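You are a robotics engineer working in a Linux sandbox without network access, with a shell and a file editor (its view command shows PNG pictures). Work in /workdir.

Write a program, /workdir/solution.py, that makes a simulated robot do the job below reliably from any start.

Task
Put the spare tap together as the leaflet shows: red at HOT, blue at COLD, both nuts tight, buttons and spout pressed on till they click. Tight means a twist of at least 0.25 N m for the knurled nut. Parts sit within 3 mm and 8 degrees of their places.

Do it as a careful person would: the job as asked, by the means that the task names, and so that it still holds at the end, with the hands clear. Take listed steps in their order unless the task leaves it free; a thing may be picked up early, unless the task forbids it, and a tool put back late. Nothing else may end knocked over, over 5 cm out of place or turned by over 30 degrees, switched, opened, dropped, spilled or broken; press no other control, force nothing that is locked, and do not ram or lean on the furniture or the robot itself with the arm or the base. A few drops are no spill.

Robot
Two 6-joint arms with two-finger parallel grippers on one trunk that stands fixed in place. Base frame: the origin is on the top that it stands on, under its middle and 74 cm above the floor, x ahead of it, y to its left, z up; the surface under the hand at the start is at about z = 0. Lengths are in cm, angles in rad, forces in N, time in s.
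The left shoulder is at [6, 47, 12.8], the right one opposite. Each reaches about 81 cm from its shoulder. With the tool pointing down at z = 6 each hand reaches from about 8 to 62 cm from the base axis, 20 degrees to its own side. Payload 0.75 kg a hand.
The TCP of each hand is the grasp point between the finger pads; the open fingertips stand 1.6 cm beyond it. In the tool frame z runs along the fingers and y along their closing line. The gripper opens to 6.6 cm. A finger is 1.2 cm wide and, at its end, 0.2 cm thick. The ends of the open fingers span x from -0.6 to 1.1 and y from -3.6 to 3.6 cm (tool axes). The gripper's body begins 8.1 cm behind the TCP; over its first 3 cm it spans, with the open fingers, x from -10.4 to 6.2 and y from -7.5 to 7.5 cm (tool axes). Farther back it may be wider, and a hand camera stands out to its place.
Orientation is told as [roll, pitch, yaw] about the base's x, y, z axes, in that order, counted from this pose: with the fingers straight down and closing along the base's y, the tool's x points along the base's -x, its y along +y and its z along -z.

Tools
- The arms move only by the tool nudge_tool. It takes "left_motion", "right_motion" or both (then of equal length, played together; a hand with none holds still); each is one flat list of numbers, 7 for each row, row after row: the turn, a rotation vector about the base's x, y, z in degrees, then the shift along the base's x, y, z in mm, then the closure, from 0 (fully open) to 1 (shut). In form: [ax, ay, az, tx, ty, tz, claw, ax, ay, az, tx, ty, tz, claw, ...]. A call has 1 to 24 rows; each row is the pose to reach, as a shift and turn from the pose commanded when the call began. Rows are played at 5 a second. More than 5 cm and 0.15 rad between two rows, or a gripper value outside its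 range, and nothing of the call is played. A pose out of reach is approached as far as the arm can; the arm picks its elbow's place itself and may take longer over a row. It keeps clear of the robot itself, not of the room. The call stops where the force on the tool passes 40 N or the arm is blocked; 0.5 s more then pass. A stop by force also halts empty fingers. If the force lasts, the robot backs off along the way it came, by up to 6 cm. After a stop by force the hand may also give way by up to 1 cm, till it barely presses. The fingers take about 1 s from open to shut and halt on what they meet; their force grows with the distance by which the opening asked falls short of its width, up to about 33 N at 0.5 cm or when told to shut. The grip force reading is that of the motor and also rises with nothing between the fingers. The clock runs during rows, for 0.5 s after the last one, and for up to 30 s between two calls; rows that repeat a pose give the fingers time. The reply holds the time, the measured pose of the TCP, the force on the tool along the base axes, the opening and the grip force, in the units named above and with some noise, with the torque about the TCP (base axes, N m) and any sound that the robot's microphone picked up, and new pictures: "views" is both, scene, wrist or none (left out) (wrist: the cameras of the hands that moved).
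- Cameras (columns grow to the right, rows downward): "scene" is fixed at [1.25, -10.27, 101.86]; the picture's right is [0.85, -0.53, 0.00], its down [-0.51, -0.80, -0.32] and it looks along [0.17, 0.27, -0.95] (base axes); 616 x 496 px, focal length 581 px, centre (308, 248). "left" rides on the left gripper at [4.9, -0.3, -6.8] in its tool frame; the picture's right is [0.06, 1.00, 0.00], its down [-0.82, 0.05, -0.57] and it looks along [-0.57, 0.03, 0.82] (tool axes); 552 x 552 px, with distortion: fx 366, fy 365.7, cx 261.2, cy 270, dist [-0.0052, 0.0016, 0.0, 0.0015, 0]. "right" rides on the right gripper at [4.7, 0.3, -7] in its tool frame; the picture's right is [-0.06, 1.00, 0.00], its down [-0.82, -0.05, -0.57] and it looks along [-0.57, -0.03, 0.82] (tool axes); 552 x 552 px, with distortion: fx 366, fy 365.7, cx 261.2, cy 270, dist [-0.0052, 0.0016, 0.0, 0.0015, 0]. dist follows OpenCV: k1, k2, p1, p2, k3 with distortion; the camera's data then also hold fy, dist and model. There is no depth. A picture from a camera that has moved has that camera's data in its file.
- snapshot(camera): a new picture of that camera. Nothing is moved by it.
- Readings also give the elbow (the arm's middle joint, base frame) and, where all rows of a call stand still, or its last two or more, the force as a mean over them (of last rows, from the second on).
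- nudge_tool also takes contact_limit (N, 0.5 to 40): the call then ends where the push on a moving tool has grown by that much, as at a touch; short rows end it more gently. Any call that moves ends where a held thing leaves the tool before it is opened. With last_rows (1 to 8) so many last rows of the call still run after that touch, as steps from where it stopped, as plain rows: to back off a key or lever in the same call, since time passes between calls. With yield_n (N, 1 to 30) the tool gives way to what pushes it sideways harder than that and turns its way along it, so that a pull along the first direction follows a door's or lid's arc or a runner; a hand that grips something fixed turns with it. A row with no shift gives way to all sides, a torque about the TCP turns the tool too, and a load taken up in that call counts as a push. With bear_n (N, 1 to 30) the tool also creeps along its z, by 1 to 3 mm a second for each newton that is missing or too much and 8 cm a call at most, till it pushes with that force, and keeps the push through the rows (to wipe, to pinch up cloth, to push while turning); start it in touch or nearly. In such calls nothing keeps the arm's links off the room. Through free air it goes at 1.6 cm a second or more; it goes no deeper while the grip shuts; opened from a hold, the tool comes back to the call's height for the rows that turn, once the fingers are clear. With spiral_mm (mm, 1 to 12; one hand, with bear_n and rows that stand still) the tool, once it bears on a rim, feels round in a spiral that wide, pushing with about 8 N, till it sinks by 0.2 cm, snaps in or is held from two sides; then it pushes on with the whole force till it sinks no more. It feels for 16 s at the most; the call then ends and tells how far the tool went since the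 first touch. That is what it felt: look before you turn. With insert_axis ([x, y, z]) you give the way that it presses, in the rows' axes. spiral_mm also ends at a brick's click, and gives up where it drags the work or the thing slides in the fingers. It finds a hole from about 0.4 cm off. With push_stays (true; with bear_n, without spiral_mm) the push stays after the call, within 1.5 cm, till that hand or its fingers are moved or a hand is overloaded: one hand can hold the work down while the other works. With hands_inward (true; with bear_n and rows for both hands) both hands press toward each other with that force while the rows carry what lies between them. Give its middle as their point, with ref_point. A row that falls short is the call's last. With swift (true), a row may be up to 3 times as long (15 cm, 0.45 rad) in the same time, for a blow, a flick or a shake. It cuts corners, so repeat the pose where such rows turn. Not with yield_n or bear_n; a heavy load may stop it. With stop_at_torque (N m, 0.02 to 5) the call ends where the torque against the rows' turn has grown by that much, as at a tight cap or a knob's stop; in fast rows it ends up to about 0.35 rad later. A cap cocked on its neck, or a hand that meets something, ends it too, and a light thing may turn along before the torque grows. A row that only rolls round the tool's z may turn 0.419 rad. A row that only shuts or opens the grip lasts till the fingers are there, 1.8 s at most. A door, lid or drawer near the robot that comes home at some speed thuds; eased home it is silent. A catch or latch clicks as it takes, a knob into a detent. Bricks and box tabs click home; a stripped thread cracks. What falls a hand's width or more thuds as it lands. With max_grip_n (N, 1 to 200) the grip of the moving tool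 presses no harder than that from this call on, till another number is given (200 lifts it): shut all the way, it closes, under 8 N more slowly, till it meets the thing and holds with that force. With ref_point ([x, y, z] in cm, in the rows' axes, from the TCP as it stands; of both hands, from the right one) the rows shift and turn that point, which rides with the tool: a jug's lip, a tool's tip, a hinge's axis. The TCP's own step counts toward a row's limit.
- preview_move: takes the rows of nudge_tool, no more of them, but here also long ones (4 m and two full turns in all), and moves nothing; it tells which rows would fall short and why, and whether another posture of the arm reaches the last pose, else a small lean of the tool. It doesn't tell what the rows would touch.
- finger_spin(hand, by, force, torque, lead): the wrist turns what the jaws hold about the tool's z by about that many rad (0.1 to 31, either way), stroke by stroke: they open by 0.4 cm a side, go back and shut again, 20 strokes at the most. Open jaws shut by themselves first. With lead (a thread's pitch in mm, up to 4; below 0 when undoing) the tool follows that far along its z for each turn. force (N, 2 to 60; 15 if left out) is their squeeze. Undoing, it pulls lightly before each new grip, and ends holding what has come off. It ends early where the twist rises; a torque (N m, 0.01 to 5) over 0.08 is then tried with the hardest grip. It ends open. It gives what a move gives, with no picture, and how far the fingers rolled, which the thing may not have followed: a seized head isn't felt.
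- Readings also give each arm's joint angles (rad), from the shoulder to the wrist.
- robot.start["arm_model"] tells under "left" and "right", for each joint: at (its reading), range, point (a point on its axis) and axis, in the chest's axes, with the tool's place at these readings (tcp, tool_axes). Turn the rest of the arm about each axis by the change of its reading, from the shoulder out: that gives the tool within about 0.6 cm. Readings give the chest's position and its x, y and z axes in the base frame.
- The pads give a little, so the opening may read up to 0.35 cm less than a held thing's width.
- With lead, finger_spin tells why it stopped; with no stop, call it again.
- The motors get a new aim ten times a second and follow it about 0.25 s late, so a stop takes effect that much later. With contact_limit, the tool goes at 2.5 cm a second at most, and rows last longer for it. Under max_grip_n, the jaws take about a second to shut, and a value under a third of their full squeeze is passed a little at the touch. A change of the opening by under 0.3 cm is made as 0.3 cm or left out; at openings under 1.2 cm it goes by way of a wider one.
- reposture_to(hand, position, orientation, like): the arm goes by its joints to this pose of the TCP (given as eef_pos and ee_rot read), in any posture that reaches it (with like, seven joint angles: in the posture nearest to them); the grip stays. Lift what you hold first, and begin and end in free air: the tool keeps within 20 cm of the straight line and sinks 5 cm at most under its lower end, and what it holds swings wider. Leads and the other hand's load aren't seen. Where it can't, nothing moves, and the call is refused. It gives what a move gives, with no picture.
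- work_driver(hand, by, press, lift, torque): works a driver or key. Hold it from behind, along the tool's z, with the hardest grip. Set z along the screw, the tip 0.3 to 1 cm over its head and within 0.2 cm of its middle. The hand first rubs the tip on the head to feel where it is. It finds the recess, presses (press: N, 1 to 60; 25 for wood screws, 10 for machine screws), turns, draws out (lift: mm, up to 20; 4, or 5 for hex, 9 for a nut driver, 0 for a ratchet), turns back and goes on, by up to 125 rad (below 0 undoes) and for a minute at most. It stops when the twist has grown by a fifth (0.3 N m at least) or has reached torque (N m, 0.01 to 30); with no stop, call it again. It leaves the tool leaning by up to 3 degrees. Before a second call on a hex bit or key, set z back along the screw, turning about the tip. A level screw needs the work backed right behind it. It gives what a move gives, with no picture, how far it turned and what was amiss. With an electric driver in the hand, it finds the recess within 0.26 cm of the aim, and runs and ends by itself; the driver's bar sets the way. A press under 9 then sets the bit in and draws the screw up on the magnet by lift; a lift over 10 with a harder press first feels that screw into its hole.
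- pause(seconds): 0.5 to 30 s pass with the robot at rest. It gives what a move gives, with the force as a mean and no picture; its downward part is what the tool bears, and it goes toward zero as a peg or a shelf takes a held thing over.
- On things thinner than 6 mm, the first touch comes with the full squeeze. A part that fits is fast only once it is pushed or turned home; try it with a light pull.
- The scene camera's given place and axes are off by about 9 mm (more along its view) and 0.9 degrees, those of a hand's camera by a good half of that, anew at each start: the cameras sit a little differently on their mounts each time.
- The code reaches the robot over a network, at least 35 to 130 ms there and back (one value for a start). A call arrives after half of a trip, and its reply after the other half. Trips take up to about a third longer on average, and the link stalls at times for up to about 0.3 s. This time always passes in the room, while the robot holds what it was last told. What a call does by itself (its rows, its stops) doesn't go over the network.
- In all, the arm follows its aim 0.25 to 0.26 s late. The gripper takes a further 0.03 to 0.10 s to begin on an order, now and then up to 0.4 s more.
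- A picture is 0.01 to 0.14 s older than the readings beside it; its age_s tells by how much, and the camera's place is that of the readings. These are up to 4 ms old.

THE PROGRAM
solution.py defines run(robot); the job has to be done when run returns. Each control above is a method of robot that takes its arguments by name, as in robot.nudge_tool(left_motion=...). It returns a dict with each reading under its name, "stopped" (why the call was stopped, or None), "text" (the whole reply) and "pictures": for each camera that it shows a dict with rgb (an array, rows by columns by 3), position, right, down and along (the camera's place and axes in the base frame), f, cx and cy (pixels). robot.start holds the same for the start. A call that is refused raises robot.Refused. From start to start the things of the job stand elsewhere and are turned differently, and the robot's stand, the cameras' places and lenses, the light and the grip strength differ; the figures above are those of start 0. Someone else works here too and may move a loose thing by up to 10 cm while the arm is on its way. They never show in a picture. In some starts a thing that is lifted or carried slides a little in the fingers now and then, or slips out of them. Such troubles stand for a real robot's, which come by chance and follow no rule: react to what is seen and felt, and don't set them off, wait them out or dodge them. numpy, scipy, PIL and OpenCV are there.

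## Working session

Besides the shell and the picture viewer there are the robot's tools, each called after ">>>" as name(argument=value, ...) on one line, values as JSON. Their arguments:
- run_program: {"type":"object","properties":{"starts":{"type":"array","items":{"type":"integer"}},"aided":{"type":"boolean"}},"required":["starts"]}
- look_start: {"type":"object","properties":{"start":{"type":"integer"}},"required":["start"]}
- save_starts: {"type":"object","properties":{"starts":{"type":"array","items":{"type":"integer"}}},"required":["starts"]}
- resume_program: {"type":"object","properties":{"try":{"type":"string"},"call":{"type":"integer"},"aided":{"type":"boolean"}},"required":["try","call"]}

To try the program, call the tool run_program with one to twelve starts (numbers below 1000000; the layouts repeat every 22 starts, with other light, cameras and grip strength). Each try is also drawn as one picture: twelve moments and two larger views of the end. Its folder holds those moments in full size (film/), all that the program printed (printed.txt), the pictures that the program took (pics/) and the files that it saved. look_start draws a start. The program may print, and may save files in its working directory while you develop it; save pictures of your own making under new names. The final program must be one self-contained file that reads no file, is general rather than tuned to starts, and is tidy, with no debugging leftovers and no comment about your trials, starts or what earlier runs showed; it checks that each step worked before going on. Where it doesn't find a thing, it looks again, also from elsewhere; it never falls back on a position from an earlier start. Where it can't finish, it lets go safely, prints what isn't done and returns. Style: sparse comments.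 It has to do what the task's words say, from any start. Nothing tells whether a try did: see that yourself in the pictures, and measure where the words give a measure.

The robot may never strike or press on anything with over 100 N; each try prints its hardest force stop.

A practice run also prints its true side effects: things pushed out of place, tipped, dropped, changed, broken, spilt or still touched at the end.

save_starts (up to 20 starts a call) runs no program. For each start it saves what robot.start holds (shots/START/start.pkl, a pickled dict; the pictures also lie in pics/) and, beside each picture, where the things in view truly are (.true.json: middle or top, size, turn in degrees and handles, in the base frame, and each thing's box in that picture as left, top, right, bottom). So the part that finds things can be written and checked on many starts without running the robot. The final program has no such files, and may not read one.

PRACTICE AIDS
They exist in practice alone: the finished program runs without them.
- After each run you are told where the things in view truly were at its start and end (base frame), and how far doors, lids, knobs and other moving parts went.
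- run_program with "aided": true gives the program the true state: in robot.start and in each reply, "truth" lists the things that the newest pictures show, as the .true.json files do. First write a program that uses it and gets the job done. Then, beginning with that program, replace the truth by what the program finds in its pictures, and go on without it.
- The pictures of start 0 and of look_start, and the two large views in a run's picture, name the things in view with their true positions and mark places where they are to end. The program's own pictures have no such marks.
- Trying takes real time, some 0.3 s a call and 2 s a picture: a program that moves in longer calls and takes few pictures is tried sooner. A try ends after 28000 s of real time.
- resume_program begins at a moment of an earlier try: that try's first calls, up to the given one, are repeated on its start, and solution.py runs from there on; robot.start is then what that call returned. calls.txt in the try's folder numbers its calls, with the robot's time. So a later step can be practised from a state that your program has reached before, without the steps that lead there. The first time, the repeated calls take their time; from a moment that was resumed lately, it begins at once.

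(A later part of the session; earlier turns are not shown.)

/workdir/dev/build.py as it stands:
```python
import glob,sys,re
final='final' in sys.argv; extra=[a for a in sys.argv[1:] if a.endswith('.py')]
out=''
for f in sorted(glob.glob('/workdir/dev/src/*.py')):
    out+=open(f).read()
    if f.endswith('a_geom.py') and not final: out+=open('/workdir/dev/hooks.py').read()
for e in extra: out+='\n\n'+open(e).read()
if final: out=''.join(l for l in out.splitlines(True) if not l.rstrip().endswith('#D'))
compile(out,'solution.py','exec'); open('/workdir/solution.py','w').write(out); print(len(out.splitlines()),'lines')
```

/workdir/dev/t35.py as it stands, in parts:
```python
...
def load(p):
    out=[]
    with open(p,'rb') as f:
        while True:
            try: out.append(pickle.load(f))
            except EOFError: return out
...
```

>>> run_program(starts=[660010,660011,660012,660013,660014,660015,660016,660017,660018,660019,660020,660021])

```text
start 660010: the program ran to its end; ended at 1529 s after 894 calls; force stops 0; side effects: bt peg was pushed out of place; picture: runs/040_start660010/film.png
truly, at the start (base frame, cm): red cartridge middle [42.1, 1.2, 3.2], turned 91.0 degrees; valve cover middle [26.4, 35.2, 1.7], turned -92.0 degrees; square handle middle [36.1, 12.8, 1.1], turned 78.0 degrees; blue cartridge middle [19.4, 21.5, 3.2], turned -143.0 degrees; valve cover middle [42.3, 25.3, 1.7], turned 11.0 degrees; square handle middle [0.0, 9.8, 1.1], turned -40.0 degrees; spout flange middle [38.7, -24.8, 0.7], turned -78.0 degrees; knurled nut middle [19.5, -12.3, 0.8], turned 78.0 degrees; red button middle [23.0, 15.6, 0.6], turned -41.0 degrees; knurled nut middle [19.4, -19.1, 0.8], turned 129.0 degrees; blue button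 middle [27.9, 16.8, 0.6], turned 70.0 degrees; tap spout middle [28.2, -42.2, 2.1], turned 102.0 degrees; spout stand middle [28.8, -33.8, 1.7], turned -95.0 degrees; cartridge stand middle [16.5, 2.0, 0.7], turned -90.0 degrees; leaflet middle [55.7, -0.8, 13.3], turned -90.0 degrees
truly, at the end (base frame, cm): valve cover middle [30.1, -15.0, 5.7], turned 0.0 degrees; square handle middle [30.0, 5.0, 8.8], turned -90.0 degrees; valve cover middle [30.1, 5.0, 5.7], turned -90.0 degrees; square handle middle [30.0, -15.0, 8.8], turned 0.0 degrees; spout flange middle [29.9, -5.0, 4.7], turned 90.0 degrees; red button middle [30.0, 5.0, 10.6], turned -7.0 degrees; blue button middle [30.0, -15.1, 10.6], turned 105.0 degrees; tap spout middle [25.0, -5.0, 10.8], turned -90.0 degrees; spout stand middle [29.8, -28.7, 1.7], turned -105.0 degrees
Trying again because the arm stopped in row 9 (right hand): the held thing left the tool.
Trying again because the spout was not gripped.
Trying again because the spout is not where it was.
Trying again because the spout has moved in the fingers.

start 660011: the program ran to its end; ended at 1136 s after 726 calls; force stops 0; side effects: none; picture: runs/040_start660011/film.png
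truly, at the start (base frame, cm): red cartridge middle [32.3, 19.1, 3.2], turned -55.0 degrees; valve cover middle [21.5, 26.7, 1.7], turned -148.0 degrees; square handle middle [42.8, 17.1, 1.1], turned 172.0 degrees; blue cartridge middle [11.0, -3.9, 3.2], turned 160.0 degrees; valve cover middle [37.9, 28.0, 1.7], turned -20.0 degrees; square handle middle [9.4, 3.5, 1.1], turned 42.0 degrees; spout flange middle [42.0, -11.0, 0.7], turned -79.0 degrees; knurled nut middle [15.2, -17.4, 0.8], turned 57.0 degrees; red button middle [27.0, 13.2, 0.6], turned 9.0 degrees; knurled nut middle [26.6, -11.8, 0.8], turned -1.0 degrees; blue button middle [0.8, 9.2, 0.6], turned -96.0 degrees; tap spout middle [32.7, -39.8, 2.1], turned 126.0 degrees; cartridge stand middle [21.5, 2.0, 0.7], turned -90.0 degrees; spout stand middle [32.4, -33.4, 1.7], turned -115.0 degrees; leaflet middle [59.2, 5.4, 13.3], turned -94.0 degrees
truly, at the end (base frame, cm): valve cover middle [34.9, -14.9, 5.7], turned 0.0 degrees; square handle middle [35.0, 5.0, 8.8], turned 180.0 degrees; valve cover middle [35.1, 4.9, 5.7], turned -90.0 degrees; square handle middle [35.0, -15.0, 8.8], turned 90.0 degrees; spout flange middle [35.0, -4.9, 4.7], turned 90.0 degrees; red button middle [35.0, 4.9, 10.6], turned 37.0 degrees; blue button middle [35.0, -15.0, 10.6], turned -74.0 degrees; tap spout middle [30.0, -5.0, 10.8], turned -90.0 degrees; spout stand middle [32.4, -33.4, 1.7], turned -115.0 degrees

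start 660012: the program ran to its end; ended at 1164 s after 757 calls; force stops 0; side effects: none; picture: runs/040_start660012/film.png
truly, at the start (base frame, cm): red cartridge middle [13.0, 12.7, 3.2], turned 55.0 degrees; valve cover middle [48.8, 24.0, 1.7], turned 151.0 degrees; square handle middle [39.4, 37.0, 1.1], turned -115.0 degrees; blue cartridge middle [32.9, 3.7, 3.2], turned 130.0 degrees; valve cover middle [49.7, 38.6, 1.7], turned -129.0 degrees; square handle middle [22.5, 48.4, 1.1], turned 100.0 degrees; spout flange middle [47.8, 9.9, 0.7], turned 122.0 degrees; knurled nut middle [19.2, 15.4, 0.8], turned -152.0 degrees; red button middle [30.6, 25.1, 0.6], turned -149.0 degrees; knurled nut middle [20.4, -9.8, 0.8], turned -56.0 degrees; tap spout middle [41.5, -26.5, 2.7], turned -127.0 degrees; cartridge stand middle [26.5, 17.0, 0.7], turned -90.0 degrees; leaflet middle [65.5, 16.2, 13.3], turned -89.0 degrees; spout stand middle [48.4, -20.9, 1.7], turned -102.0 degrees
truly, at the end (base frame, cm): valve cover middle [40.0, 20.0, 5.7], turned 180.0 degrees; square handle middle [40.0, 20.0, 8.8], turned -90.0 degrees; valve cover middle [40.0, 0.0, 5.7], turned -90.0 degrees; square handle middle [40.0, 0.0, 8.8], turned -180.0 degrees; spout flange middle [40.1, 9.9, 4.7], turned -90.0 degrees; red button middle [40.0, 20.0, 10.6], turned -23.0 degrees; blue button middle [40.0, 0.0, 10.6], turned -171.0 degrees; tap spout middle [35.0, 10.0, 10.8], turned -90.0 degrees; cartridge stand middle [26.5, 17.0, 0.7], turned -90.0 degrees

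start 660013: the program ran to its end; ended at 1078 s after 683 calls; force stops 0; side effects: none; picture: runs/040_start660013/film.png
truly, at the start (base frame, cm): red cartridge middle [9.8, 19.4, 3.2], turned -111.0 degrees; valve cover middle [27.4, 7.3, 1.7], turned -4.0 degrees; square handle middle [31.6, 27.5, 1.1], turned -85.0 degrees; blue cartridge middle [26.0, -2.1, 3.2], turned 6.0 degrees; valve cover middle [44.5, 11.9, 1.7], turned -31.0 degrees; square handle middle [56.3, 38.0, 1.1], turned 112.0 degrees; spout flange middle [19.2, -18.2, 0.7], turned 52.0 degrees; knurled nut middle [11.5, 4.1, 0.8], turned -152.0 degrees; red button middle [18.4, 19.8, 0.6], turned 88.0 degrees; knurled nut middle [23.2, -10.8, 0.8], turned -178.0 degrees; blue button middle [16.2, 31.5, 0.6], turned -104.0 degrees; tap spout middle [40.4, -31.7, 2.1], turned -159.0 degrees; cartridge stand middle [21.5, 12.0, 0.7], turned -90.0 degrees; spout stand middle [37.8, -21.7, 1.7], turned -91.0 degrees; leaflet middle [60.6, 10.0, 13.3], turned -92.0 degrees
truly, at the end (base frame, cm): valve cover middle [35.0, -4.9, 5.7], turned -90.0 degrees; square handle middle [35.0, 15.0, 8.8], turned 180.0 degrees; valve cover middle [34.9, 15.0, 5.7], turned -180.0 degrees; square handle middle [35.0, -5.0, 8.8], turned 90.0 degrees; spout flange middle [35.0, 5.0, 4.7], turned -90.0 degrees; red button middle [35.0, 15.0, 10.6], turned 85.0 degrees; blue button middle [35.0, -4.9, 10.6], turned 68.0 degrees; tap spout middle [30.0, 5.0, 10.8], turned -90.0 degrees; spout stand middle [37.8, -21.7, 1.7], turned -91.0 degrees

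start 660014: the program ran to its end; ended at 1074 s after 702 calls; force stops 0; side effects: none; picture: runs/040_start660014/film.png
truly, at the start (base frame, cm): red cartridge middle [26.5, 11.5, 3.2], turned 85.0 degrees; valve cover middle [53.7, 46.0, 1.7], turned -140.0 degrees; square handle middle [30.0, 43.0, 1.1], turned -93.0 degrees; blue cartridge middle [20.3, 30.1, 3.2], turned -63.0 degrees; valve cover middle [31.1, 25.2, 1.7], turned -14.0 degrees; square handle middle [28.4, 33.9, 1.1], turned 71.0 degrees; spout flange middle [23.9, -25.3, 0.7], turned -64.0 degrees; knurled nut middle [15.4, 5.9, 0.8], turned 10.0 degrees; red button middle [15.6, 28.1, 0.6], turned 57.0 degrees; knurled nut middle [14.6, -14.3, 0.8], turned 66.0 degrees; blue button middle [18.1, 37.0, 0.6], turned 77.0 degrees; tap spout middle [30.1, -8.5, 2.1], turned 93.0 degrees; spout stand middle [37.8, -22.0, 1.7], turned -90.0 degrees; cartridge stand middle [21.5, 12.0, 0.7], turned -90.0 degrees; leaflet middle [56.5, 15.1, 13.3], turned -99.0 degrees
truly, at the end (base frame, cm): valve cover middle [35.0, -5.1, 5.7], turned -90.0 degrees; square handle middle [35.0, -5.0, 8.8], turned 0.0 degrees; valve cover middle [35.0, 15.0, 5.7], turned 0.0 degrees; square handle middle [35.0, 15.0, 8.8], turned 0.0 degrees; spout flange middle [34.9, 5.1, 4.7], turned -180.0 degrees; red button middle [35.0, 15.0, 10.6], turned 59.0 degrees; blue button middle [35.0, -5.0, 10.6], turned -168.0 degrees; tap spout middle [30.0, 5.0, 10.8], turned -90.0 degrees; spout stand middle [37.8, -22.0, 1.7], turned -90.0 degrees

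start 660015: the program ran to its end; ended at 1257 s after 744 calls; force stops 0; side effects: none; picture: runs/040_start660015/film.png
truly, at the start (base frame, cm): red cartridge middle [34.9, 25.5, 3.2], turned -131.0 degrees; valve cover middle [51.2, 36.4, 1.7], turned 119.0 degrees; square handle middle [23.8, 23.3, 1.1], turned 29.0 degrees; blue cartridge middle [49.4, -4.2, 3.2], turned -157.0 degrees; valve cover middle [48.2, 11.1, 1.7], turned -123.0 degrees; square handle middle [25.8, 42.5, 1.1], turned -151.0 degrees; spout flange middle [32.1, -6.5, 0.7], turned 178.0 degrees; knurled nut middle [21.9, 1.4, 0.8], turned 90.0 degrees; red button middle [19.8, 15.8, 0.6], turned 57.0 degrees; knurled nut middle [22.1, -15.0, 0.8], turned 58.0 degrees; blue button middle [30.8, 31.0, 0.6], turned -51.0 degrees; tap spout middle [47.1, -23.3, 6.5], turned -119.0 degrees; cartridge stand middle [26.5, 12.0, 0.7], turned -90.0 degrees; spout stand middle [49.7, -24.8, 1.7], turned -119.0 degrees; leaflet middle [64.6, 5.4, 13.3], turned -91.0 degrees
truly, at the end (base frame, cm): valve cover middle [40.0, -5.1, 5.7], turned 90.0 degrees; square handle middle [40.0, 15.0, 8.8], turned 0.0 degrees; valve cover middle [40.1, 15.0, 5.7], turned 180.0 degrees; square handle middle [40.0, -5.0, 8.8], turned -90.0 degrees; spout flange middle [40.1, 4.9, 4.7], turned 180.0 degrees; red button middle [40.0, 15.0, 10.6], turned 56.0 degrees; blue button middle [40.0, -5.0, 10.6], turned 9.0 degrees; tap spout middle [35.0, 5.0, 10.8], turned -90.0 degrees; spout stand middle [49.8, -24.7, 1.7], turned -119.0 degrees

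start 660016: the program ran to its end; ended at 1320 s after 831 calls; force stops 0; side effects: none; picture: runs/040_start660016/film.png
truly, at the start (base frame, cm): red cartridge middle [24.0, -7.9, 3.2], turned -22.0 degrees; valve cover middle [18.2, 14.8, 1.7], turned 59.0 degrees; square handle middle [34.0, 18.2, 1.1], turned -72.0 degrees; blue cartridge middle [46.5, -8.2, 3.2], turned 83.0 degrees; valve cover middle [40.4, 27.8, 1.7], turned 11.0 degrees; square handle middle [48.4, 14.7, 1.1], turned -6.0 degrees; spout flange middle [30.8, -23.8, 0.7], turned 105.0 degrees; knurled nut middle [20.0, 4.7, 0.8], turned 96.0 degrees; red button middle [26.9, 18.5, 0.6], turned -99.0 degrees; knurled nut middle [14.4, -12.1, 0.8], turned 101.0 degrees; tap spout middle [43.8, -28.1, 2.8], turned 58.0 degrees; cartridge stand middle [26.5, 2.0, 0.7], turned -90.0 degrees; spout stand middle [42.8, -32.0, 1.7], turned -90.0 degrees; leaflet middle [64.5, -6.9, 13.3], turned -90.0 degrees
truly, at the end (base frame, cm): valve cover middle [40.1, -15.0, 5.7], turned 90.0 degrees; square handle middle [40.0, -14.9, 8.8], turned -90.0 degrees; valve cover middle [40.0, 5.1, 5.7], turned -90.0 degrees; square handle middle [40.0, 5.0, 8.8], turned 0.0 degrees; spout flange middle [40.0, -4.9, 4.7], turned -90.0 degrees; red button middle [40.0, 5.0, 10.6], turned -98.0 degrees; blue button middle [40.0, -15.0, 10.6], turned 35.0 degrees; tap spout middle [35.0, -5.0, 10.8], turned -90.0 degrees; spout stand middle [42.8, -32.0, 1.7], turned -90.0 degrees
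Trying again because the arm stopped in row 3 (left hand): the held thing left the tool.

start 660017: the program ran to its end; ended at 1241 s after 740 calls; force stops 0; side effects: none; picture: runs/040_start660017/film.png
truly, at the start (base frame, cm): red cartridge middle [28.2, -1.5, 3.2], turned 127.0 degrees; valve cover middle [29.8, 33.1, 1.7], turned -30.0 degrees; square handle middle [49.5, 21.6, 1.1], turned 62.0 degrees; blue cartridge middle [42.9, 2.6, 3.2], turned 29.0 degrees; valve cover middle [30.7, 21.9, 1.7], turned -94.0 degrees; square handle middle [12.4, 10.9, 1.1], turned 69.0 degrees; spout flange middle [11.8, -20.7, 0.7], turned 40.0 degrees; knurled nut middle [24.2, -7.4, 0.8], turned 15.0 degrees; red button middle [26.0, 11.0, 0.6], turned 105.0 degrees; knurled nut middle [21.9, -21.8, 0.8], turned -147.0 degrees; blue button middle [20.3, 29.9, 0.6], turned -113.0 degrees; tap spout middle [23.7, -34.7, 2.1], turned 15.0 degrees; spout stand middle [33.8, -35.4, 1.7], turned -93.0 degrees; leaflet middle [61.5, -8.6, 13.3], turned -90.0 degrees; cartridge stand middle [21.5, 2.0, 0.7], turned -90.0 degrees
truly, at the end (base frame, cm): valve cover middle [35.1, -14.9, 5.7], turned 90.0 degrees; square handle middle [35.0, 5.0, 8.8], turned -90.0 degrees; valve cover middle [35.0, 5.0, 5.7], turned -180.0 degrees; square handle middle [35.0, -14.9, 8.8], turned -180.0 degrees; spout flange middle [35.1, -4.9, 4.7], turned 90.0 degrees; red button middle [35.0, 5.0, 10.6], turned 39.0 degrees; blue button middle [35.0, -14.9, 10.6], turned -79.0 degrees; tap spout middle [30.0, -5.0, 10.8], turned -90.0 degrees; spout stand middle [33.8, -35.4, 1.7], turned -93.0 degrees
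Trying again because the nut is not where it was.

start 660018: the program ran to its end; ended at 1319 s after 840 calls; force stops 0; side effects: none; picture: runs/040_start660018/film.png
truly, at the start (base frame, cm): red cartridge middle [44.2, 1.0, 3.2], turned -78.0 degrees; valve cover middle [36.1, 28.2, 1.7], turned -125.0 degrees; square handle middle [34.3, 18.8, 1.1], turned 54.0 degrees; blue cartridge middle [43.5, -14.3, 3.2], turned 120.0 degrees; valve cover middle [44.1, -7.2, 1.7], turned -111.0 degrees; square handle middle [3.4, 12.8, 1.1], turned 11.0 degrees; spout flange middle [8.7, -3.1, 0.7], turned 180.0 degrees; knurled nut middle [25.7, -13.4, 0.8], turned 67.0 degrees; red button middle [27.5, 9.9, 0.6], turned -73.0 degrees; knurled nut middle [16.8, -11.8, 0.8], turned 154.0 degrees; blue button middle [23.3, 18.4, 0.6], turned 179.0 degrees; tap spout middle [43.2, -40.2, 2.1], turned 101.0 degrees; cartridge stand middle [21.5, 2.0, 0.7], turned -90.0 degrees; spout stand middle [45.8, -33.4, 1.7], turned -108.0 degrees; leaflet middle [59.5, 6.1, 13.3], turned -91.0 degrees
truly, at the end (base frame, cm): valve cover middle [35.1, -15.0, 5.7], turned 0.0 degrees; square handle middle [34.9, 5.0, 8.8], turned 0.0 degrees; valve cover middle [35.0, 5.0, 5.7], turned 0.0 degrees; square handle middle [35.0, -14.9, 8.8], turned 0.0 degrees; spout flange middle [35.0, -5.0, 4.7], turned 180.0 degrees; red button middle [34.9, 5.0, 10.6], turned 37.0 degrees; blue button middle [35.0, -14.9, 10.6], turned -124.0 degrees; tap spout middle [30.0, -5.0, 10.8], turned -90.0 degrees; spout stand middle [45.8, -33.4, 1.7], turned -108.0 degrees
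Trying again because the handle is not where it was.

start 660019: the program ran to its end; ended at 1119 s after 704 calls; force stops 0; side effects: none; picture: runs/040_start660019/film.png
truly, at the start (base frame, cm): red cartridge middle [47.0, 17.3, 3.2], turned 104.0 degrees; valve cover middle [45.6, 24.8, 1.7], turned 151.0 degrees; square handle middle [34.6, 39.6, 1.1], turned 124.0 degrees; blue cartridge middle [23.0, 26.0, 3.2], turned -171.0 degrees; valve cover middle [55.8, 39.4, 1.7], turned 177.0 degrees; square handle middle [24.0, 37.5, 1.1], turned -164.0 degrees; spout flange middle [25.5, -14.0, 0.7], turned 137.0 degrees; knurled nut middle [33.4, -3.8, 0.8], turned 1.0 degrees; red button middle [29.3, 24.0, 0.6], turned -70.0 degrees; knurled nut middle [16.1, -16.4, 0.8], turned 81.0 degrees; blue button middle [41.6, 35.2, 0.6], turned -166.0 degrees; tap spout middle [31.6, -32.7, 2.1], turned 128.0 degrees; cartridge stand middle [26.5, 12.0, 0.7], turned -90.0 degrees; spout stand middle [27.6, -25.8, 1.7], turned -78.0 degrees; leaflet middle [63.7, -0.6, 13.3], turned -89.0 degrees
truly, at the end (base frame, cm): valve cover middle [40.1, 15.0, 5.7], turned 90.0 degrees; square handle middle [40.1, 15.0, 8.8], turned 180.0 degrees; valve cover middle [40.0, -5.1, 5.7], turned 180.0 degrees; square handle middle [40.0, -5.1, 8.8], turned -90.0 degrees; spout flange middle [40.1, 5.0, 4.7], turned 180.0 degrees; red button middle [40.0, 15.0, 10.6], turned -11.0 degrees; blue button middle [40.0, -5.0, 10.7], turned -136.0 degrees; tap spout middle [35.0, 5.0, 10.8], turned -90.0 degrees; spout stand middle [27.6, -25.8, 1.7], turned -78.0 degrees
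Trying again because the spout is not where it was.
Trying again because the blue cartridge is not where it was.
Trying again because the nut is not where it was.

start 660020: the program ran to its end; ended at 1156 s after 754 calls; force stops 0; side effects: none; picture: runs/040_start660020/film.png
truly, at the start (base frame, cm): red cartridge middle [32.1, -8.1, 3.2], turned 61.0 degrees; valve cover middle [50.1, 0.3, 1.7], turned 179.0 degrees; square handle middle [28.2, 30.4, 1.1], turned -85.0 degrees; blue cartridge middle [12.4, -4.8, 3.2], turned -115.0 degrees; valve cover middle [65.0, 43.7, 1.7], turned -115.0 degrees; square handle middle [30.0, 53.0, 1.1], turned 161.0 degrees; spout flange middle [13.5, 7.4, 0.7], turned 31.0 degrees; knurled nut middle [23.3, 4.6, 0.8], turned 103.0 degrees; red button middle [22.5, 35.3, 0.6], turned -154.0 degrees; knurled nut middle [23.6, -12.5, 0.8], turned -59.0 degrees; blue button middle [31.7, 37.9, 0.6], turned -115.0 degrees; tap spout middle [36.3, -22.6, 2.1], turned 116.0 degrees; spout stand middle [42.7, -17.0, 1.7], turned -90.0 degrees; cartridge stand middle [26.5, 17.0, 0.7], turned -90.0 degrees; leaflet middle [65.4, 10.6, 13.3], turned -90.0 degrees
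truly, at the end (base frame, cm): valve cover middle [40.1, 20.0, 5.7], turned 180.0 degrees; square handle middle [40.0, 19.9, 8.8], turned -90.0 degrees; valve cover middle [40.0, 0.0, 5.7], turned 180.0 degrees; square handle middle [40.0, -0.1, 8.8], turned -90.0 degrees; spout flange middle [40.0, 10.0, 4.7], turned 0.0 degrees; red button middle [40.1, 20.0, 10.6], turned -133.0 degrees; blue button middle [40.0, -0.1, 10.6], turned 64.0 degrees; tap spout middle [35.0, 10.0, 10.8], turned -90.0 degrees; cartridge stand middle [26.5, 17.0, 0.7], turned -90.0 degrees

start 660021: the program ran to its end; ended at 1097 s after 684 calls; force stops 0; side effects: none; picture: runs/040_start660021/film.png
truly, at the start (base frame, cm): red cartridge middle [35.7, 4.2, 3.2], turned -70.0 degrees; valve cover middle [46.6, 39.7, 1.7], turned -60.0 degrees; square handle middle [13.8, 21.3, 1.1], turned 8.0 degrees; blue cartridge middle [17.5, 35.6, 3.2], turned 27.0 degrees; valve cover middle [36.5, 36.7, 1.7], turned 18.0 degrees; square handle middle [32.6, 22.3, 1.1], turned -48.0 degrees; spout flange middle [16.3, -34.3, 0.7], turned -65.0 degrees; knurled nut middle [18.4, -11.1, 0.8], turned 170.0 degrees; red button middle [26.0, 19.4, 0.6], turned 172.0 degrees; knurled nut middle [35.8, -20.3, 0.8], turned 36.0 degrees; blue button middle [24.0, 28.5, 0.6], turned -69.0 degrees; tap spout middle [38.3, -36.1, 2.7], turned -62.0 degrees; leaflet middle [54.2, 7.0, 13.3], turned -89.0 degrees; cartridge stand middle [16.5, 7.0, 0.7], turned -90.0 degrees; spout stand middle [31.3, -31.7, 1.7], turned -63.0 degrees
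truly, at the end (base frame, cm): valve cover middle [30.1, 9.9, 5.7], turned 180.0 degrees; square handle middle [30.0, -10.0, 8.8], turned 180.0 degrees; valve cover middle [30.1, -10.1, 5.7], turned 90.0 degrees; square handle middle [30.0, 9.9, 8.8], turned -90.0 degrees; spout flange middle [30.0, 0.1, 4.7], turned 90.0 degrees; red button middle [30.0, 9.9, 10.6], turned 23.0 degrees; blue button middle [30.1, -10.0, 10.6], turned 51.0 degrees; tap spout middle [25.0, 0.0, 10.8], turned -90.0 degrees; spout stand middle [31.2, -31.7, 1.7], turned -63.0 degrees
Trying again because the cover is not where it was.
```

```bash
cd /workdir; ls runs/040_start660010/pics | tail -70 | tr '\n' ' '; python dev/build.py
```

```text
784_right.json 784_right.png 786_right.json 786_right.png 788_right.json 788_right.png 790_right.json 790_right.png 799_right.json 799_right.png 803_right.json 803_right.png 805_right.json 805_right.png 807_right.json 807_right.png 809_right.json 809_right.png 811_right.json 811_right.png 818_right.json 818_right.png 821_right.json 821_right.png 829_right.json 829_right.png 832_right.json 832_right.png 835_right.json 835_right.png 837_right.json 837_right.png 839_right.json 839_right.png 841_right.json 841_right.png 852_right.json 852_right.png 856_right.json 856_right.png 860_right.json 860_right.png 869_right.json 869_right.png 872_right.json 872_right.png 875_right.json 875_right.png 877_right.json 877_right.png 879_right.json 879_right.png 881_right.json 881_right.png 891_right.json 891_right.png 894_right.json 894_right.png 897_right.json 897_right.png 915_right.json 915_right.png 918_right.json 918_right.png 932_right.json 932_right.png 937_right.json 937_right.png 941_right.json 941_right.png 2424 lines
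```

>>> run_program(starts=[660010,660019])

```text
start 660010: the program ran to its end; ended at 1297 s after 826 calls; force stops 0; side effects: none; picture: runs/041_start660010/film.png
truly, at the start (base frame, cm): red cartridge middle [42.1, 1.2, 3.2], turned 91.0 degrees; valve cover middle [26.4, 35.2, 1.7], turned -92.0 degrees; square handle middle [36.1, 12.8, 1.1], turned 78.0 degrees; blue cartridge middle [19.4, 21.5, 3.2], turned -143.0 degrees; valve cover middle [42.3, 25.3, 1.7], turned 11.0 degrees; square handle middle [0.0, 9.8, 1.1], turned -40.0 degrees; spout flange middle [38.7, -24.8, 0.7], turned -78.0 degrees; knurled nut middle [19.5, -12.3, 0.8], turned 78.0 degrees; red button middle [23.0, 15.6, 0.6], turned -41.0 degrees; knurled nut middle [19.4, -19.1, 0.8], turned 129.0 degrees; blue button middle [27.9, 16.8, 0.6], turned 70.0 degrees; tap spout middle [28.2, -42.2, 2.1], turned 102.0 degrees; spout stand middle [28.8, -33.8, 1.7], turned -95.0 degrees; cartridge stand middle [16.5, 2.0, 0.7], turned -90.0 degrees; leaflet middle [55.7, -0.8, 13.3], turned -90.0 degrees
truly, at the end (base frame, cm): valve cover middle [30.0, -15.0, 5.7], turned 0.0 degrees; square handle middle [30.1, 4.9, 8.8], turned -90.0 degrees; valve cover middle [30.1, 4.9, 5.7], turned -90.0 degrees; square handle middle [30.0, -14.9, 8.8], turned 0.0 degrees; spout flange middle [30.0, -5.0, 4.7], turned 90.0 degrees; red button middle [30.1, 5.0, 10.6], turned -10.0 degrees; blue button middle [30.0, -14.9, 10.6], turned 101.0 degrees; tap spout middle [25.0, -4.9, 10.8], turned -91.0 degrees; spout stand middle [28.8, -33.8, 1.7], turned -95.0 degrees
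Trying again because the red cartridge was not gripped.

start 660019: the program ran to its end; ended at 1187 s after 745 calls; force stops 0; side effects: none; picture: runs/041_start660019/film.png
truly, at the start (base frame, cm): red cartridge middle [47.0, 17.3, 3.2], turned 104.0 degrees; valve cover middle [45.6, 24.8, 1.7], turned 151.0 degrees; square handle middle [34.6, 39.6, 1.1], turned 124.0 degrees; blue cartridge middle [23.0, 26.0, 3.2], turned -171.0 degrees; valve cover middle [55.8, 39.4, 1.7], turned 177.0 degrees; square handle middle [24.0, 37.5, 1.1], turned -164.0 degrees; spout flange middle [25.5, -14.0, 0.7], turned 137.0 degrees; knurled nut middle [33.4, -3.8, 0.8], turned 1.0 degrees; red button middle [29.3, 24.0, 0.6], turned -70.0 degrees; knurled nut middle [16.1, -16.4, 0.8], turned 81.0 degrees; blue button middle [41.6, 35.2, 0.6], turned -166.0 degrees; tap spout middle [31.6, -32.7, 2.1], turned 128.0 degrees; cartridge stand middle [26.5, 12.0, 0.7], turned -90.0 degrees; spout stand middle [27.6, -25.8, 1.7], turned -78.0 degrees; leaflet middle [63.7, -0.6, 13.3], turned -89.0 degrees
truly, at the end (base frame, cm): valve cover middle [40.0, 15.0, 5.7], turned 90.0 degrees; square handle middle [40.0, 15.1, 8.8], turned 180.0 degrees; valve cover middle [40.1, -5.1, 5.7], turned -180.0 degrees; square handle middle [40.0, -5.1, 8.8], turned -90.0 degrees; spout flange middle [40.0, 4.9, 4.7], turned 180.0 degrees; red button middle [40.0, 15.0, 10.6], turned -12.0 degrees; blue button middle [40.0, -5.0, 10.6], turned 67.0 degrees; tap spout middle [35.0, 5.0, 10.8], turned -90.0 degrees; spout stand middle [27.6, -25.8, 1.7], turned -78.0 degrees
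Trying again because the spout is not where it was.
Trying again because the nut is not where it was.
Trying again because the spout has moved in the fingers.
```

```bash
cd /workdir; python - <<'E'
import cv2,glob,numpy as np,json,os
fs=sorted(glob.glob('runs/040_start660010/pics/*_right.png'),key=lambda f:int(os.path.basename(f).split('_')[0]))
fs=[f for f in fs if int(os.path.basename(f).split('_')[0])>=752][:30]
ims=[]
for f in fs:
    j=json.load(open(f[:-3]+'json'))
    im=cv2.resize(cv2.imread(f)[::-1,::-1],(250,250)); im=(255*(im/255.)**.7).astype('uint8').copy()
    cv2.putText(im,os.path.basename(f).split('_')[0]+' '+' '.join('%.0f'%v for v in j['position']),(3,14),0,.45,(0,255,255),1); ims.append(im)
while len(ims)%6: ims.append(0*ims[0])
cv2.imwrite('pics/m1.png',np.vstack([np.hstack(ims[i:i+6]) for i in range(0,len(ims),6)]))
E
```

```text
(no output)
```

View /workdir/pics/m1.png

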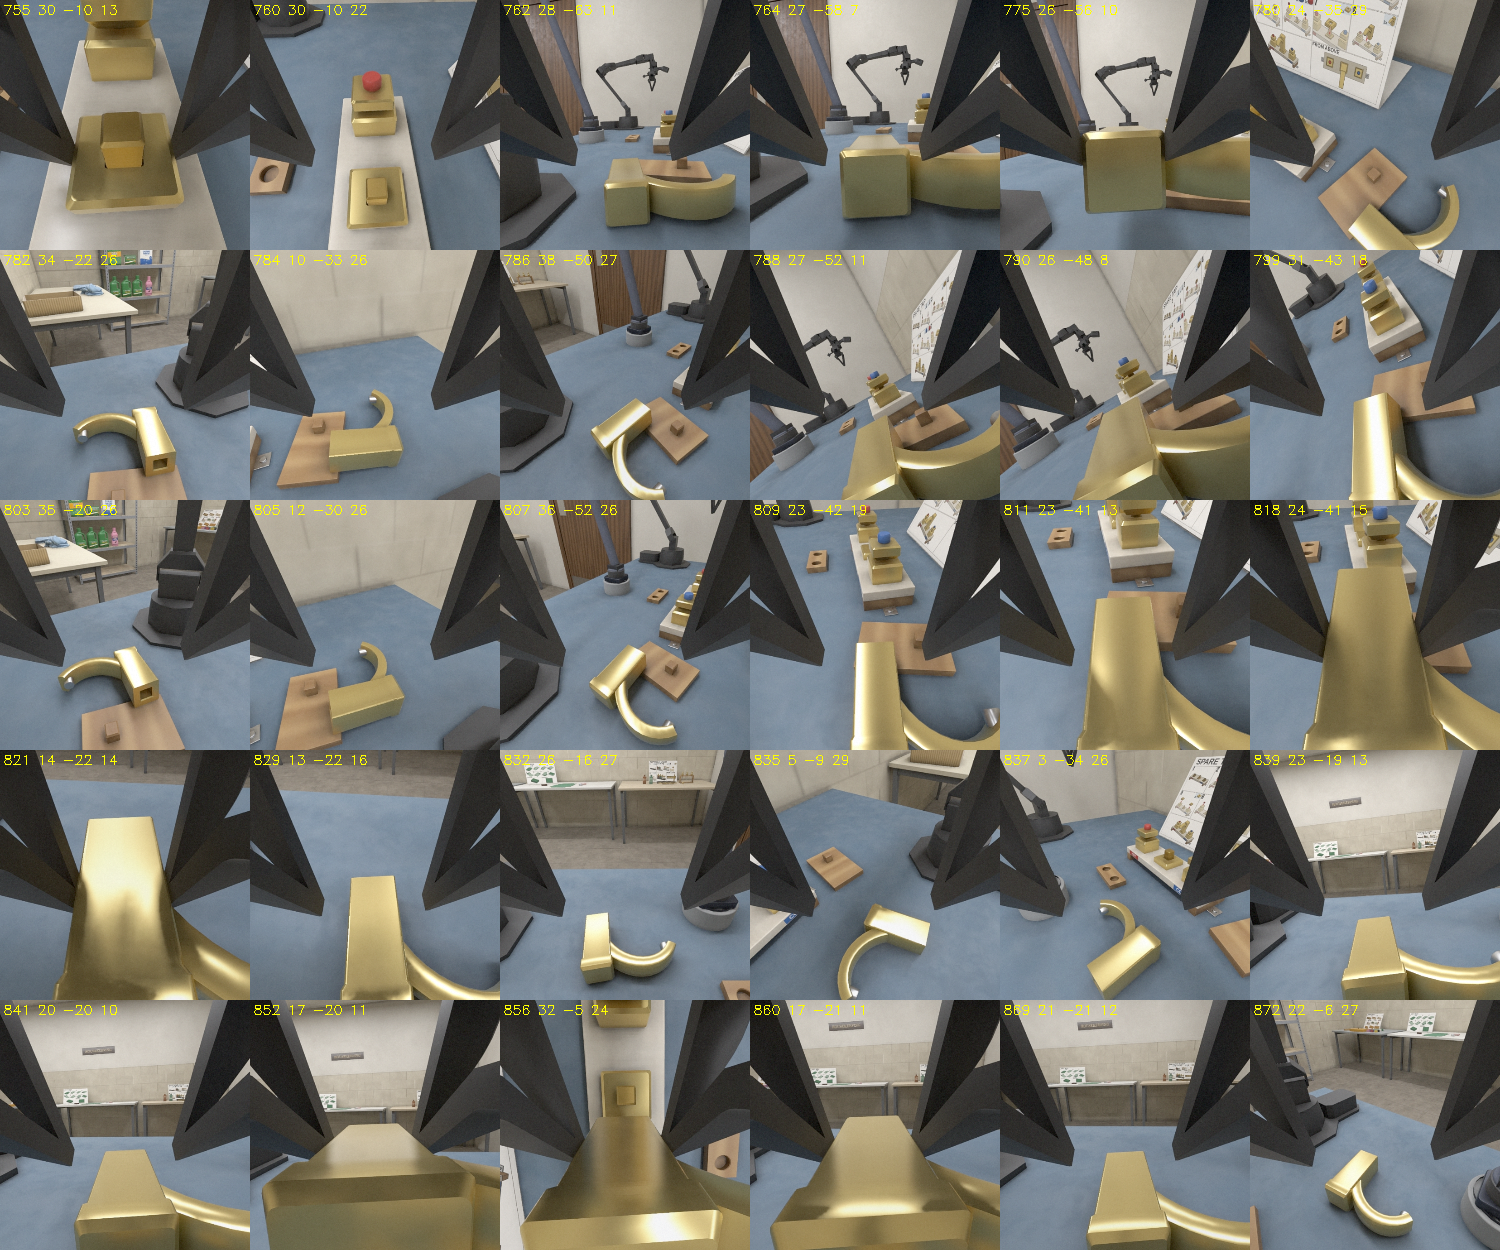

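```bash
cd /workdir; python - <<'E'
import json,numpy as np
for n,(u,v) in {762:(681-500,162),780:(124,174),784:(67,177),786:(177,179),799:(1425-1250,379-250),803:(111,231),805:(60,188),807:(178,164),809:(926-750,634-500),835:(78,109)}.items():
    j=json.load(open('runs/040_start660010/pics/%d_right.json'%n))
    U,V=552-u*552/250,552-v*552/250
    d=np.array(j['along'])+np.array(j['right'])*(U-j['cx'])/j['f']+np.array(j['down'])*(V-j['cy'])/j['f']
    p=np.array(j['position']); print(n,(p+d*(2.5-p[2])/d[2]).round(1), 'cam',p.round(1),np.round(j['along'],2),np.round(j['right'],2))
E
sed -n 60,223p dev/src/h_plan.py
```

```text
762 [ 34.2 -31.2   2.5] cam [ 27.6 -63.1  11.2] [-0.07  1.   -0.05] [-0.99 -0.07  0.07]
780 [ 30.8 -28.1   2.5] cam [ 23.6 -34.5  29.3] [ 0.5   0.28 -0.82] [-0.4   0.91  0.06]
784 [ 29.9 -29.6   2.5] cam [ 10.3 -32.8  25.6] [ 0.71 -0.32 -0.63] [0.44 0.9  0.03]
786 [ 32.8 -27.7   2.5] cam [ 37.9 -49.6  26.8] [-0.49  0.69 -0.53] [-0.82 -0.57  0.01]
799 [ 31.9 -28.2   2.5] cam [ 30.8 -42.8  18.4] [-0.16  0.76 -0.63] [-0.84  0.22  0.49]
803 [ 31.4 -29.    2.5] cam [ 35.3 -19.8  25.8] [-0.49 -0.65 -0.58] [ 0.81 -0.59 -0.02]
805 [ 30.1 -29.7   2.5] cam [ 11.8 -30.5  25.5] [ 0.64 -0.45 -0.62] [0.59 0.8  0.02]
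807 [ 34.  -25.6   2.5] cam [ 35.7 -51.6  26.4] [-0.35  0.77 -0.53] [-0.91 -0.41  0.01]
809 [ 32.9 -28.4   2.5] cam [ 23.  -42.2  19.4] [ 0.19  0.7  -0.69] [-0.95  0.32  0.07]
835 [ 27.9 -30.5   2.5] cam [ 5.4 -9.  28.8] [ 0.25 -0.62 -0.74] [ 0.91  0.42 -0.04]
    height, width = (2.55, 1.3) if kind in CARTRIDGES else (apply(usual.T, PINCH)[2], usual.width)
    ways = list(itertools.product(range(0, 360, 90), (38, 46, 54, 62, 70, 90, 128, 136, 144, 180)))
    if kind.symmetry != 90:
        ways += [(yaw, lean) for yaw in range(0, 360, 18) if yaw % 90 for lean in (90, 180)]
    return [Grip((0, 0, max(height, 0.8) if lean < 100 else min(height, top - 0.8)), width, level_yaw(kind, O) + yaw,
                 side * lean, WEAK, 1.2)
            for yaw, lean in ways for side in (1, -1) if lean < 100 or kind not in CARTRIDGES]


def cramped_grips(kind, O):
    """Grips for a part that lies on its side against something: a cartridge by its foot, the rest across their faces."""
    if kind in CARTRIDGES:
        return [Grip((0, 0, 0.6), 2.08, level_yaw(kind, O) + yaw, side * lean, WEAK)
                for yaw in (0, 180) for side in (1, -1) for lean in (60, 75, 90, 105, 120)]
    on_edge = pose(kind.model.centre) @ turn(EZ, np.degrees(np.arctan2(O[2, 1], O[2, 0])) - 90) @ turn(EX, -90)
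    grips = [Grip((0, 0, 0.3 * kind.size), 2 * kind.model.centre[2], yaw, lean, WEAK) for yaw in (0, 180) for lean in LEANS]
    for grip in grips:
        grip.T = on_edge @ grip.T
    return grips


GRIPS = {kind: grips_of(kind) for kind in LEVEL}


class Planner:
    """Chooses the arm and the grip for a part, and stops on the table where no one grip serves at both ends."""

    def __init__(self, mover, thing, shunned=()):
        self.arms, self.thing, self.kind = mover.arms, thing, thing.kind
        self.obstacles, self.shunned = mover.world.obstacles([thing]), shunned
        self.known, self.clouds = {}, {}
        self.righting = thing.askew and thing.kind is not SPOUT

    def strain(self, arm, T, grip, rise=0.0, leeway=0.0):
        """What it costs to have the tool at T and to get there; infinite where it cannot be done."""
        if T[2, 2] > -0.2:
            return np.inf
        key = (arm, grip.opening, rise, *np.round(T[:3].ravel(), 2) + 0.0)
            self.known[key] = self._strain(arm, T, grip, rise, leeway)

    def _strain(self, arm, T, grip, rise, leeway):
        slack = arm.slack(T)
        if slack >= -0.35 * leeway:
            way = [T, shifted(T, EZ * rise)] if rise else [T, arm.eased(backed(T, 2)), arm.eased(backed(T, 4.5))]
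            slack = min(slack, arm.slack(way[-1]))
        if slack < -0.35 * leeway:
            return np.inf
        if grip.opening not in self.clouds:
            self.clouds[grip.opening] = hand_points(grip.opening)[:-len(PALM)]
        room = np.inf
        for W in way:
            fingers, palm = apply(W, self.clouds[grip.opening]), apply(W, PALM)
            room = min(room, clearance(fingers, self.obstacles), clearance(palm, self.obstacles) - 0.7, palm[:, 2].min() - 0.7)
            if room < 0.12 - 3 * leeway or fingers[:, 2].min() < 0.1 - 3 * leeway:
                return np.inf
        shunned = sum(a is arm and distance(T, S) < 1.5 and angle(T, S) < 12 for a, S in self.shunned)
        q = arm.solve(T)
        effort = arm.effort(q, inv(grip.T)) if self.kind is SPOUT else 0.0
        return (3 * np.exp(-slack / 0.12) + 5 * np.exp(-room / 0.3) + 0.1 * abs(q[5]) + 6 * shunned
                + 4 * np.exp((effort - 0.96) / 0.025))

    def put(self, goal, arm, grip):
        """The cost of putting the part in its place with this grip, and its pose there."""
        if grip.cost >= WEAK:
            return np.inf, goal
        rise = ENTRY[self.kind] - LEVEL[self.kind] + 1.2
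        return min(((self.strain(arm, G @ grip.T, grip, rise), G) for G in self.kind.variants(goal)), key=lambda o: o[0])

    def spots(self, count=7):
        """Free places on the table, those in reach of both arms first."""
        size = self.kind.model.radius if self.kind is SPOUT else self.kind.size
        grid = np.array([(x, y, 0.8) for x in np.arange(9, 48, 1.5) for y in np.arange(-36, 37, 1.5)])
        room = np.min([model.clearance(apply(into, grid), 14) for model, into, _ in self.obstacles], 0) - size
        reach = np.max([norm((grid - arm.chain.shoulder)[:, :2], axis=1) for arm in self.arms], 0)
        merit = np.where(room > 1.5, np.minimum(room, 4.5) - 0.4 * np.maximum(reach - 51, 0), -np.inf)
        chosen = []
        while len(chosen) < count and merit.max() > -np.inf:
            chosen.append(grid[merit.argmax()] * [1, 1, 0])
            merit[norm(grid - chosen[-1], axis=1) < size + 2] = -np.inf
        return chosen

    def stops(self, spot):
        """The poses in which the part may be left at a spot."""
        ways, step = ([*SIDES, TIPPED], 20) if self.kind is SPOUT else ([np.eye(4)], 15)
        if self.righting:
            O = self.thing.pose()
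            lying = turn(EY, tilt(O) if self.kind in CARTRIDGES and tilt(O) > 90 else 90)
            ways, step = ways + [lying @ turn(EZ, roll - level_yaw(self.kind, O)) for roll in range(0, 360, 90)], 30
        return [pose(spot) @ turn(EZ, yaw) @ rest for rest in map(self.kind.resting, ways) for yaw in range(0, 360, step)]

    def leave(self, S, arm, grip, leans):
        """The cost of leaving the part to drop into the pose S from one of these leans, and the pose in which it is let go."""
        for lean in leans:
            W = pose(S[:3, 3] * [1, 1, 0]) @ self.kind.resting(pose(R=S[:3, :3]) @ turn(grip.T[:3, 1], lean)) if lean else S
            cost = self.strain(arm, W @ grip.T, grip) + 0.15 * abs(lean)
            if cost < np.inf:
                return cost, W
        return np.inf, S

    def grips(self, cramped):
        O = self.thing.pose()
        grips = GRIPS[self.kind] + (righting_grips(self.kind, O) if self.righting else [])
        if cramped and self.righting and abs(tilt(O) - 90) < 20:
            grips += cramped_grips(self.kind, O)
        return grips + [grip.narrowed() for grip in grips if cramped]

    def plan(self, goal, aside, cramped):
        """The next move as (arm, grip, the part's pose at its end, whether that is the goal), or None."""
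        holds = list(itertools.product(self.arms, self.grips(cramped)))

        def left_at(S, arm, grip):
            _, across, along = (S @ grip.T)[2, :3]
            turning = self.righting and grip.cost >= WEAK and along < -0.3 and abs(across) < 0.2
            return self.leave(S, arm, grip, (0, 11, -11, 19, -19)[:1 + turning * (4 if tilt(S) < 1 else 2)])

        def strains(O):
            return np.array([self.strain(arm, O @ grip.T, grip) for arm, grip in holds])

        price = np.array([grip.cost for _, grip in holds])
        picks = price + strains(self.thing.pose())
        puts, ends = map(np.array, zip(*(self.put(goal, arm, grip) for arm, grip in holds)))
        k = (picks + puts).argmin()
        least, best = (np.inf, None) if aside else (picks[k] + puts[k], (*holds[k], ends[k], True))
        stops, anyhow = [], 12 if aside else np.inf
        taking = leaving = np.zeros((0, len(holds)))
        for rank, spot in enumerate(self.spots()):
            if picks.min() + 5 + 0.3 * rank + min((price + puts).min(), anyhow) >= least:
                break
            new = self.stops(spot)
            stops += new
            taking = np.vstack([taking, [strains(S) + 0.15 * rank for S in new]])
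            leaving = np.vstack([leaving, [[left_at(S, *hold)[0] + 0.15 * rank for hold in holds] for S in new]])
            left = puts
            for _ in range(3 + self.righting):  # so many stops in a row are looked ahead
                via = leaving + 5 + np.minimum((taking + price + left).min(1, keepdims=True), anyhow)
                left = np.minimum(puts, via.min(0))
            row, k = np.unravel_index((picks + via).argmin(), via.shape)
            if picks[k] + via[row, k] < least:
                least, best = picks[k] + via[row, k], (*holds[k], left_at(stops[row], *holds[k])[1], False)
            if self.righting and least < np.inf and rank:
                break
        note("plan", self.kind.name, self.thing.middle(), np.isfinite(picks).sum(), np.isfinite(puts).sum(), "cost %.1f" % least, best and (best[0].hand, best[1].lean, best[2][:3, 3], round(tilt(best[2])), best[3], self.kind is SPOUT and [round(best[0].effort(best[0].solve(O @ best[1].T), inv(best[1].T)), 2) for O in (self.thing.pose(), best[2])]))  #D
        return best if least < np.inf else None

    def as_held(self, arm):
        grip = copy.copy(arm.grip)
        grip.T = inv(self.thing.local)
        return grip

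    def carry(self, arm, goal):
        """Where to take a part that is already held, as (its pose there, whether that is the goal)."""
        grip = self.as_held(arm)
        cost, end = (np.inf, None) if goal is None else self.put(goal, arm, grip)
        if cost < np.inf:
            return end, True
        stops = [(rank, S) for rank, spot in enumerate(self.spots()) for S in self.stops(spot)]
        for lean in (0, 15, -15, 30, -30, 45, -45, 70, -70):  # a part that has swung far is left to drop flat
            options = [(rank, *self.leave(S, arm, grip, [lean])) for rank, S in stops]
            _, cost, end = min(options, key=lambda o: o[0] + o[1], default=(0, np.inf, None))
            if cost < np.inf:
                return end, False
        raise Trouble("there is no place to put the " + self.kind.name)
```

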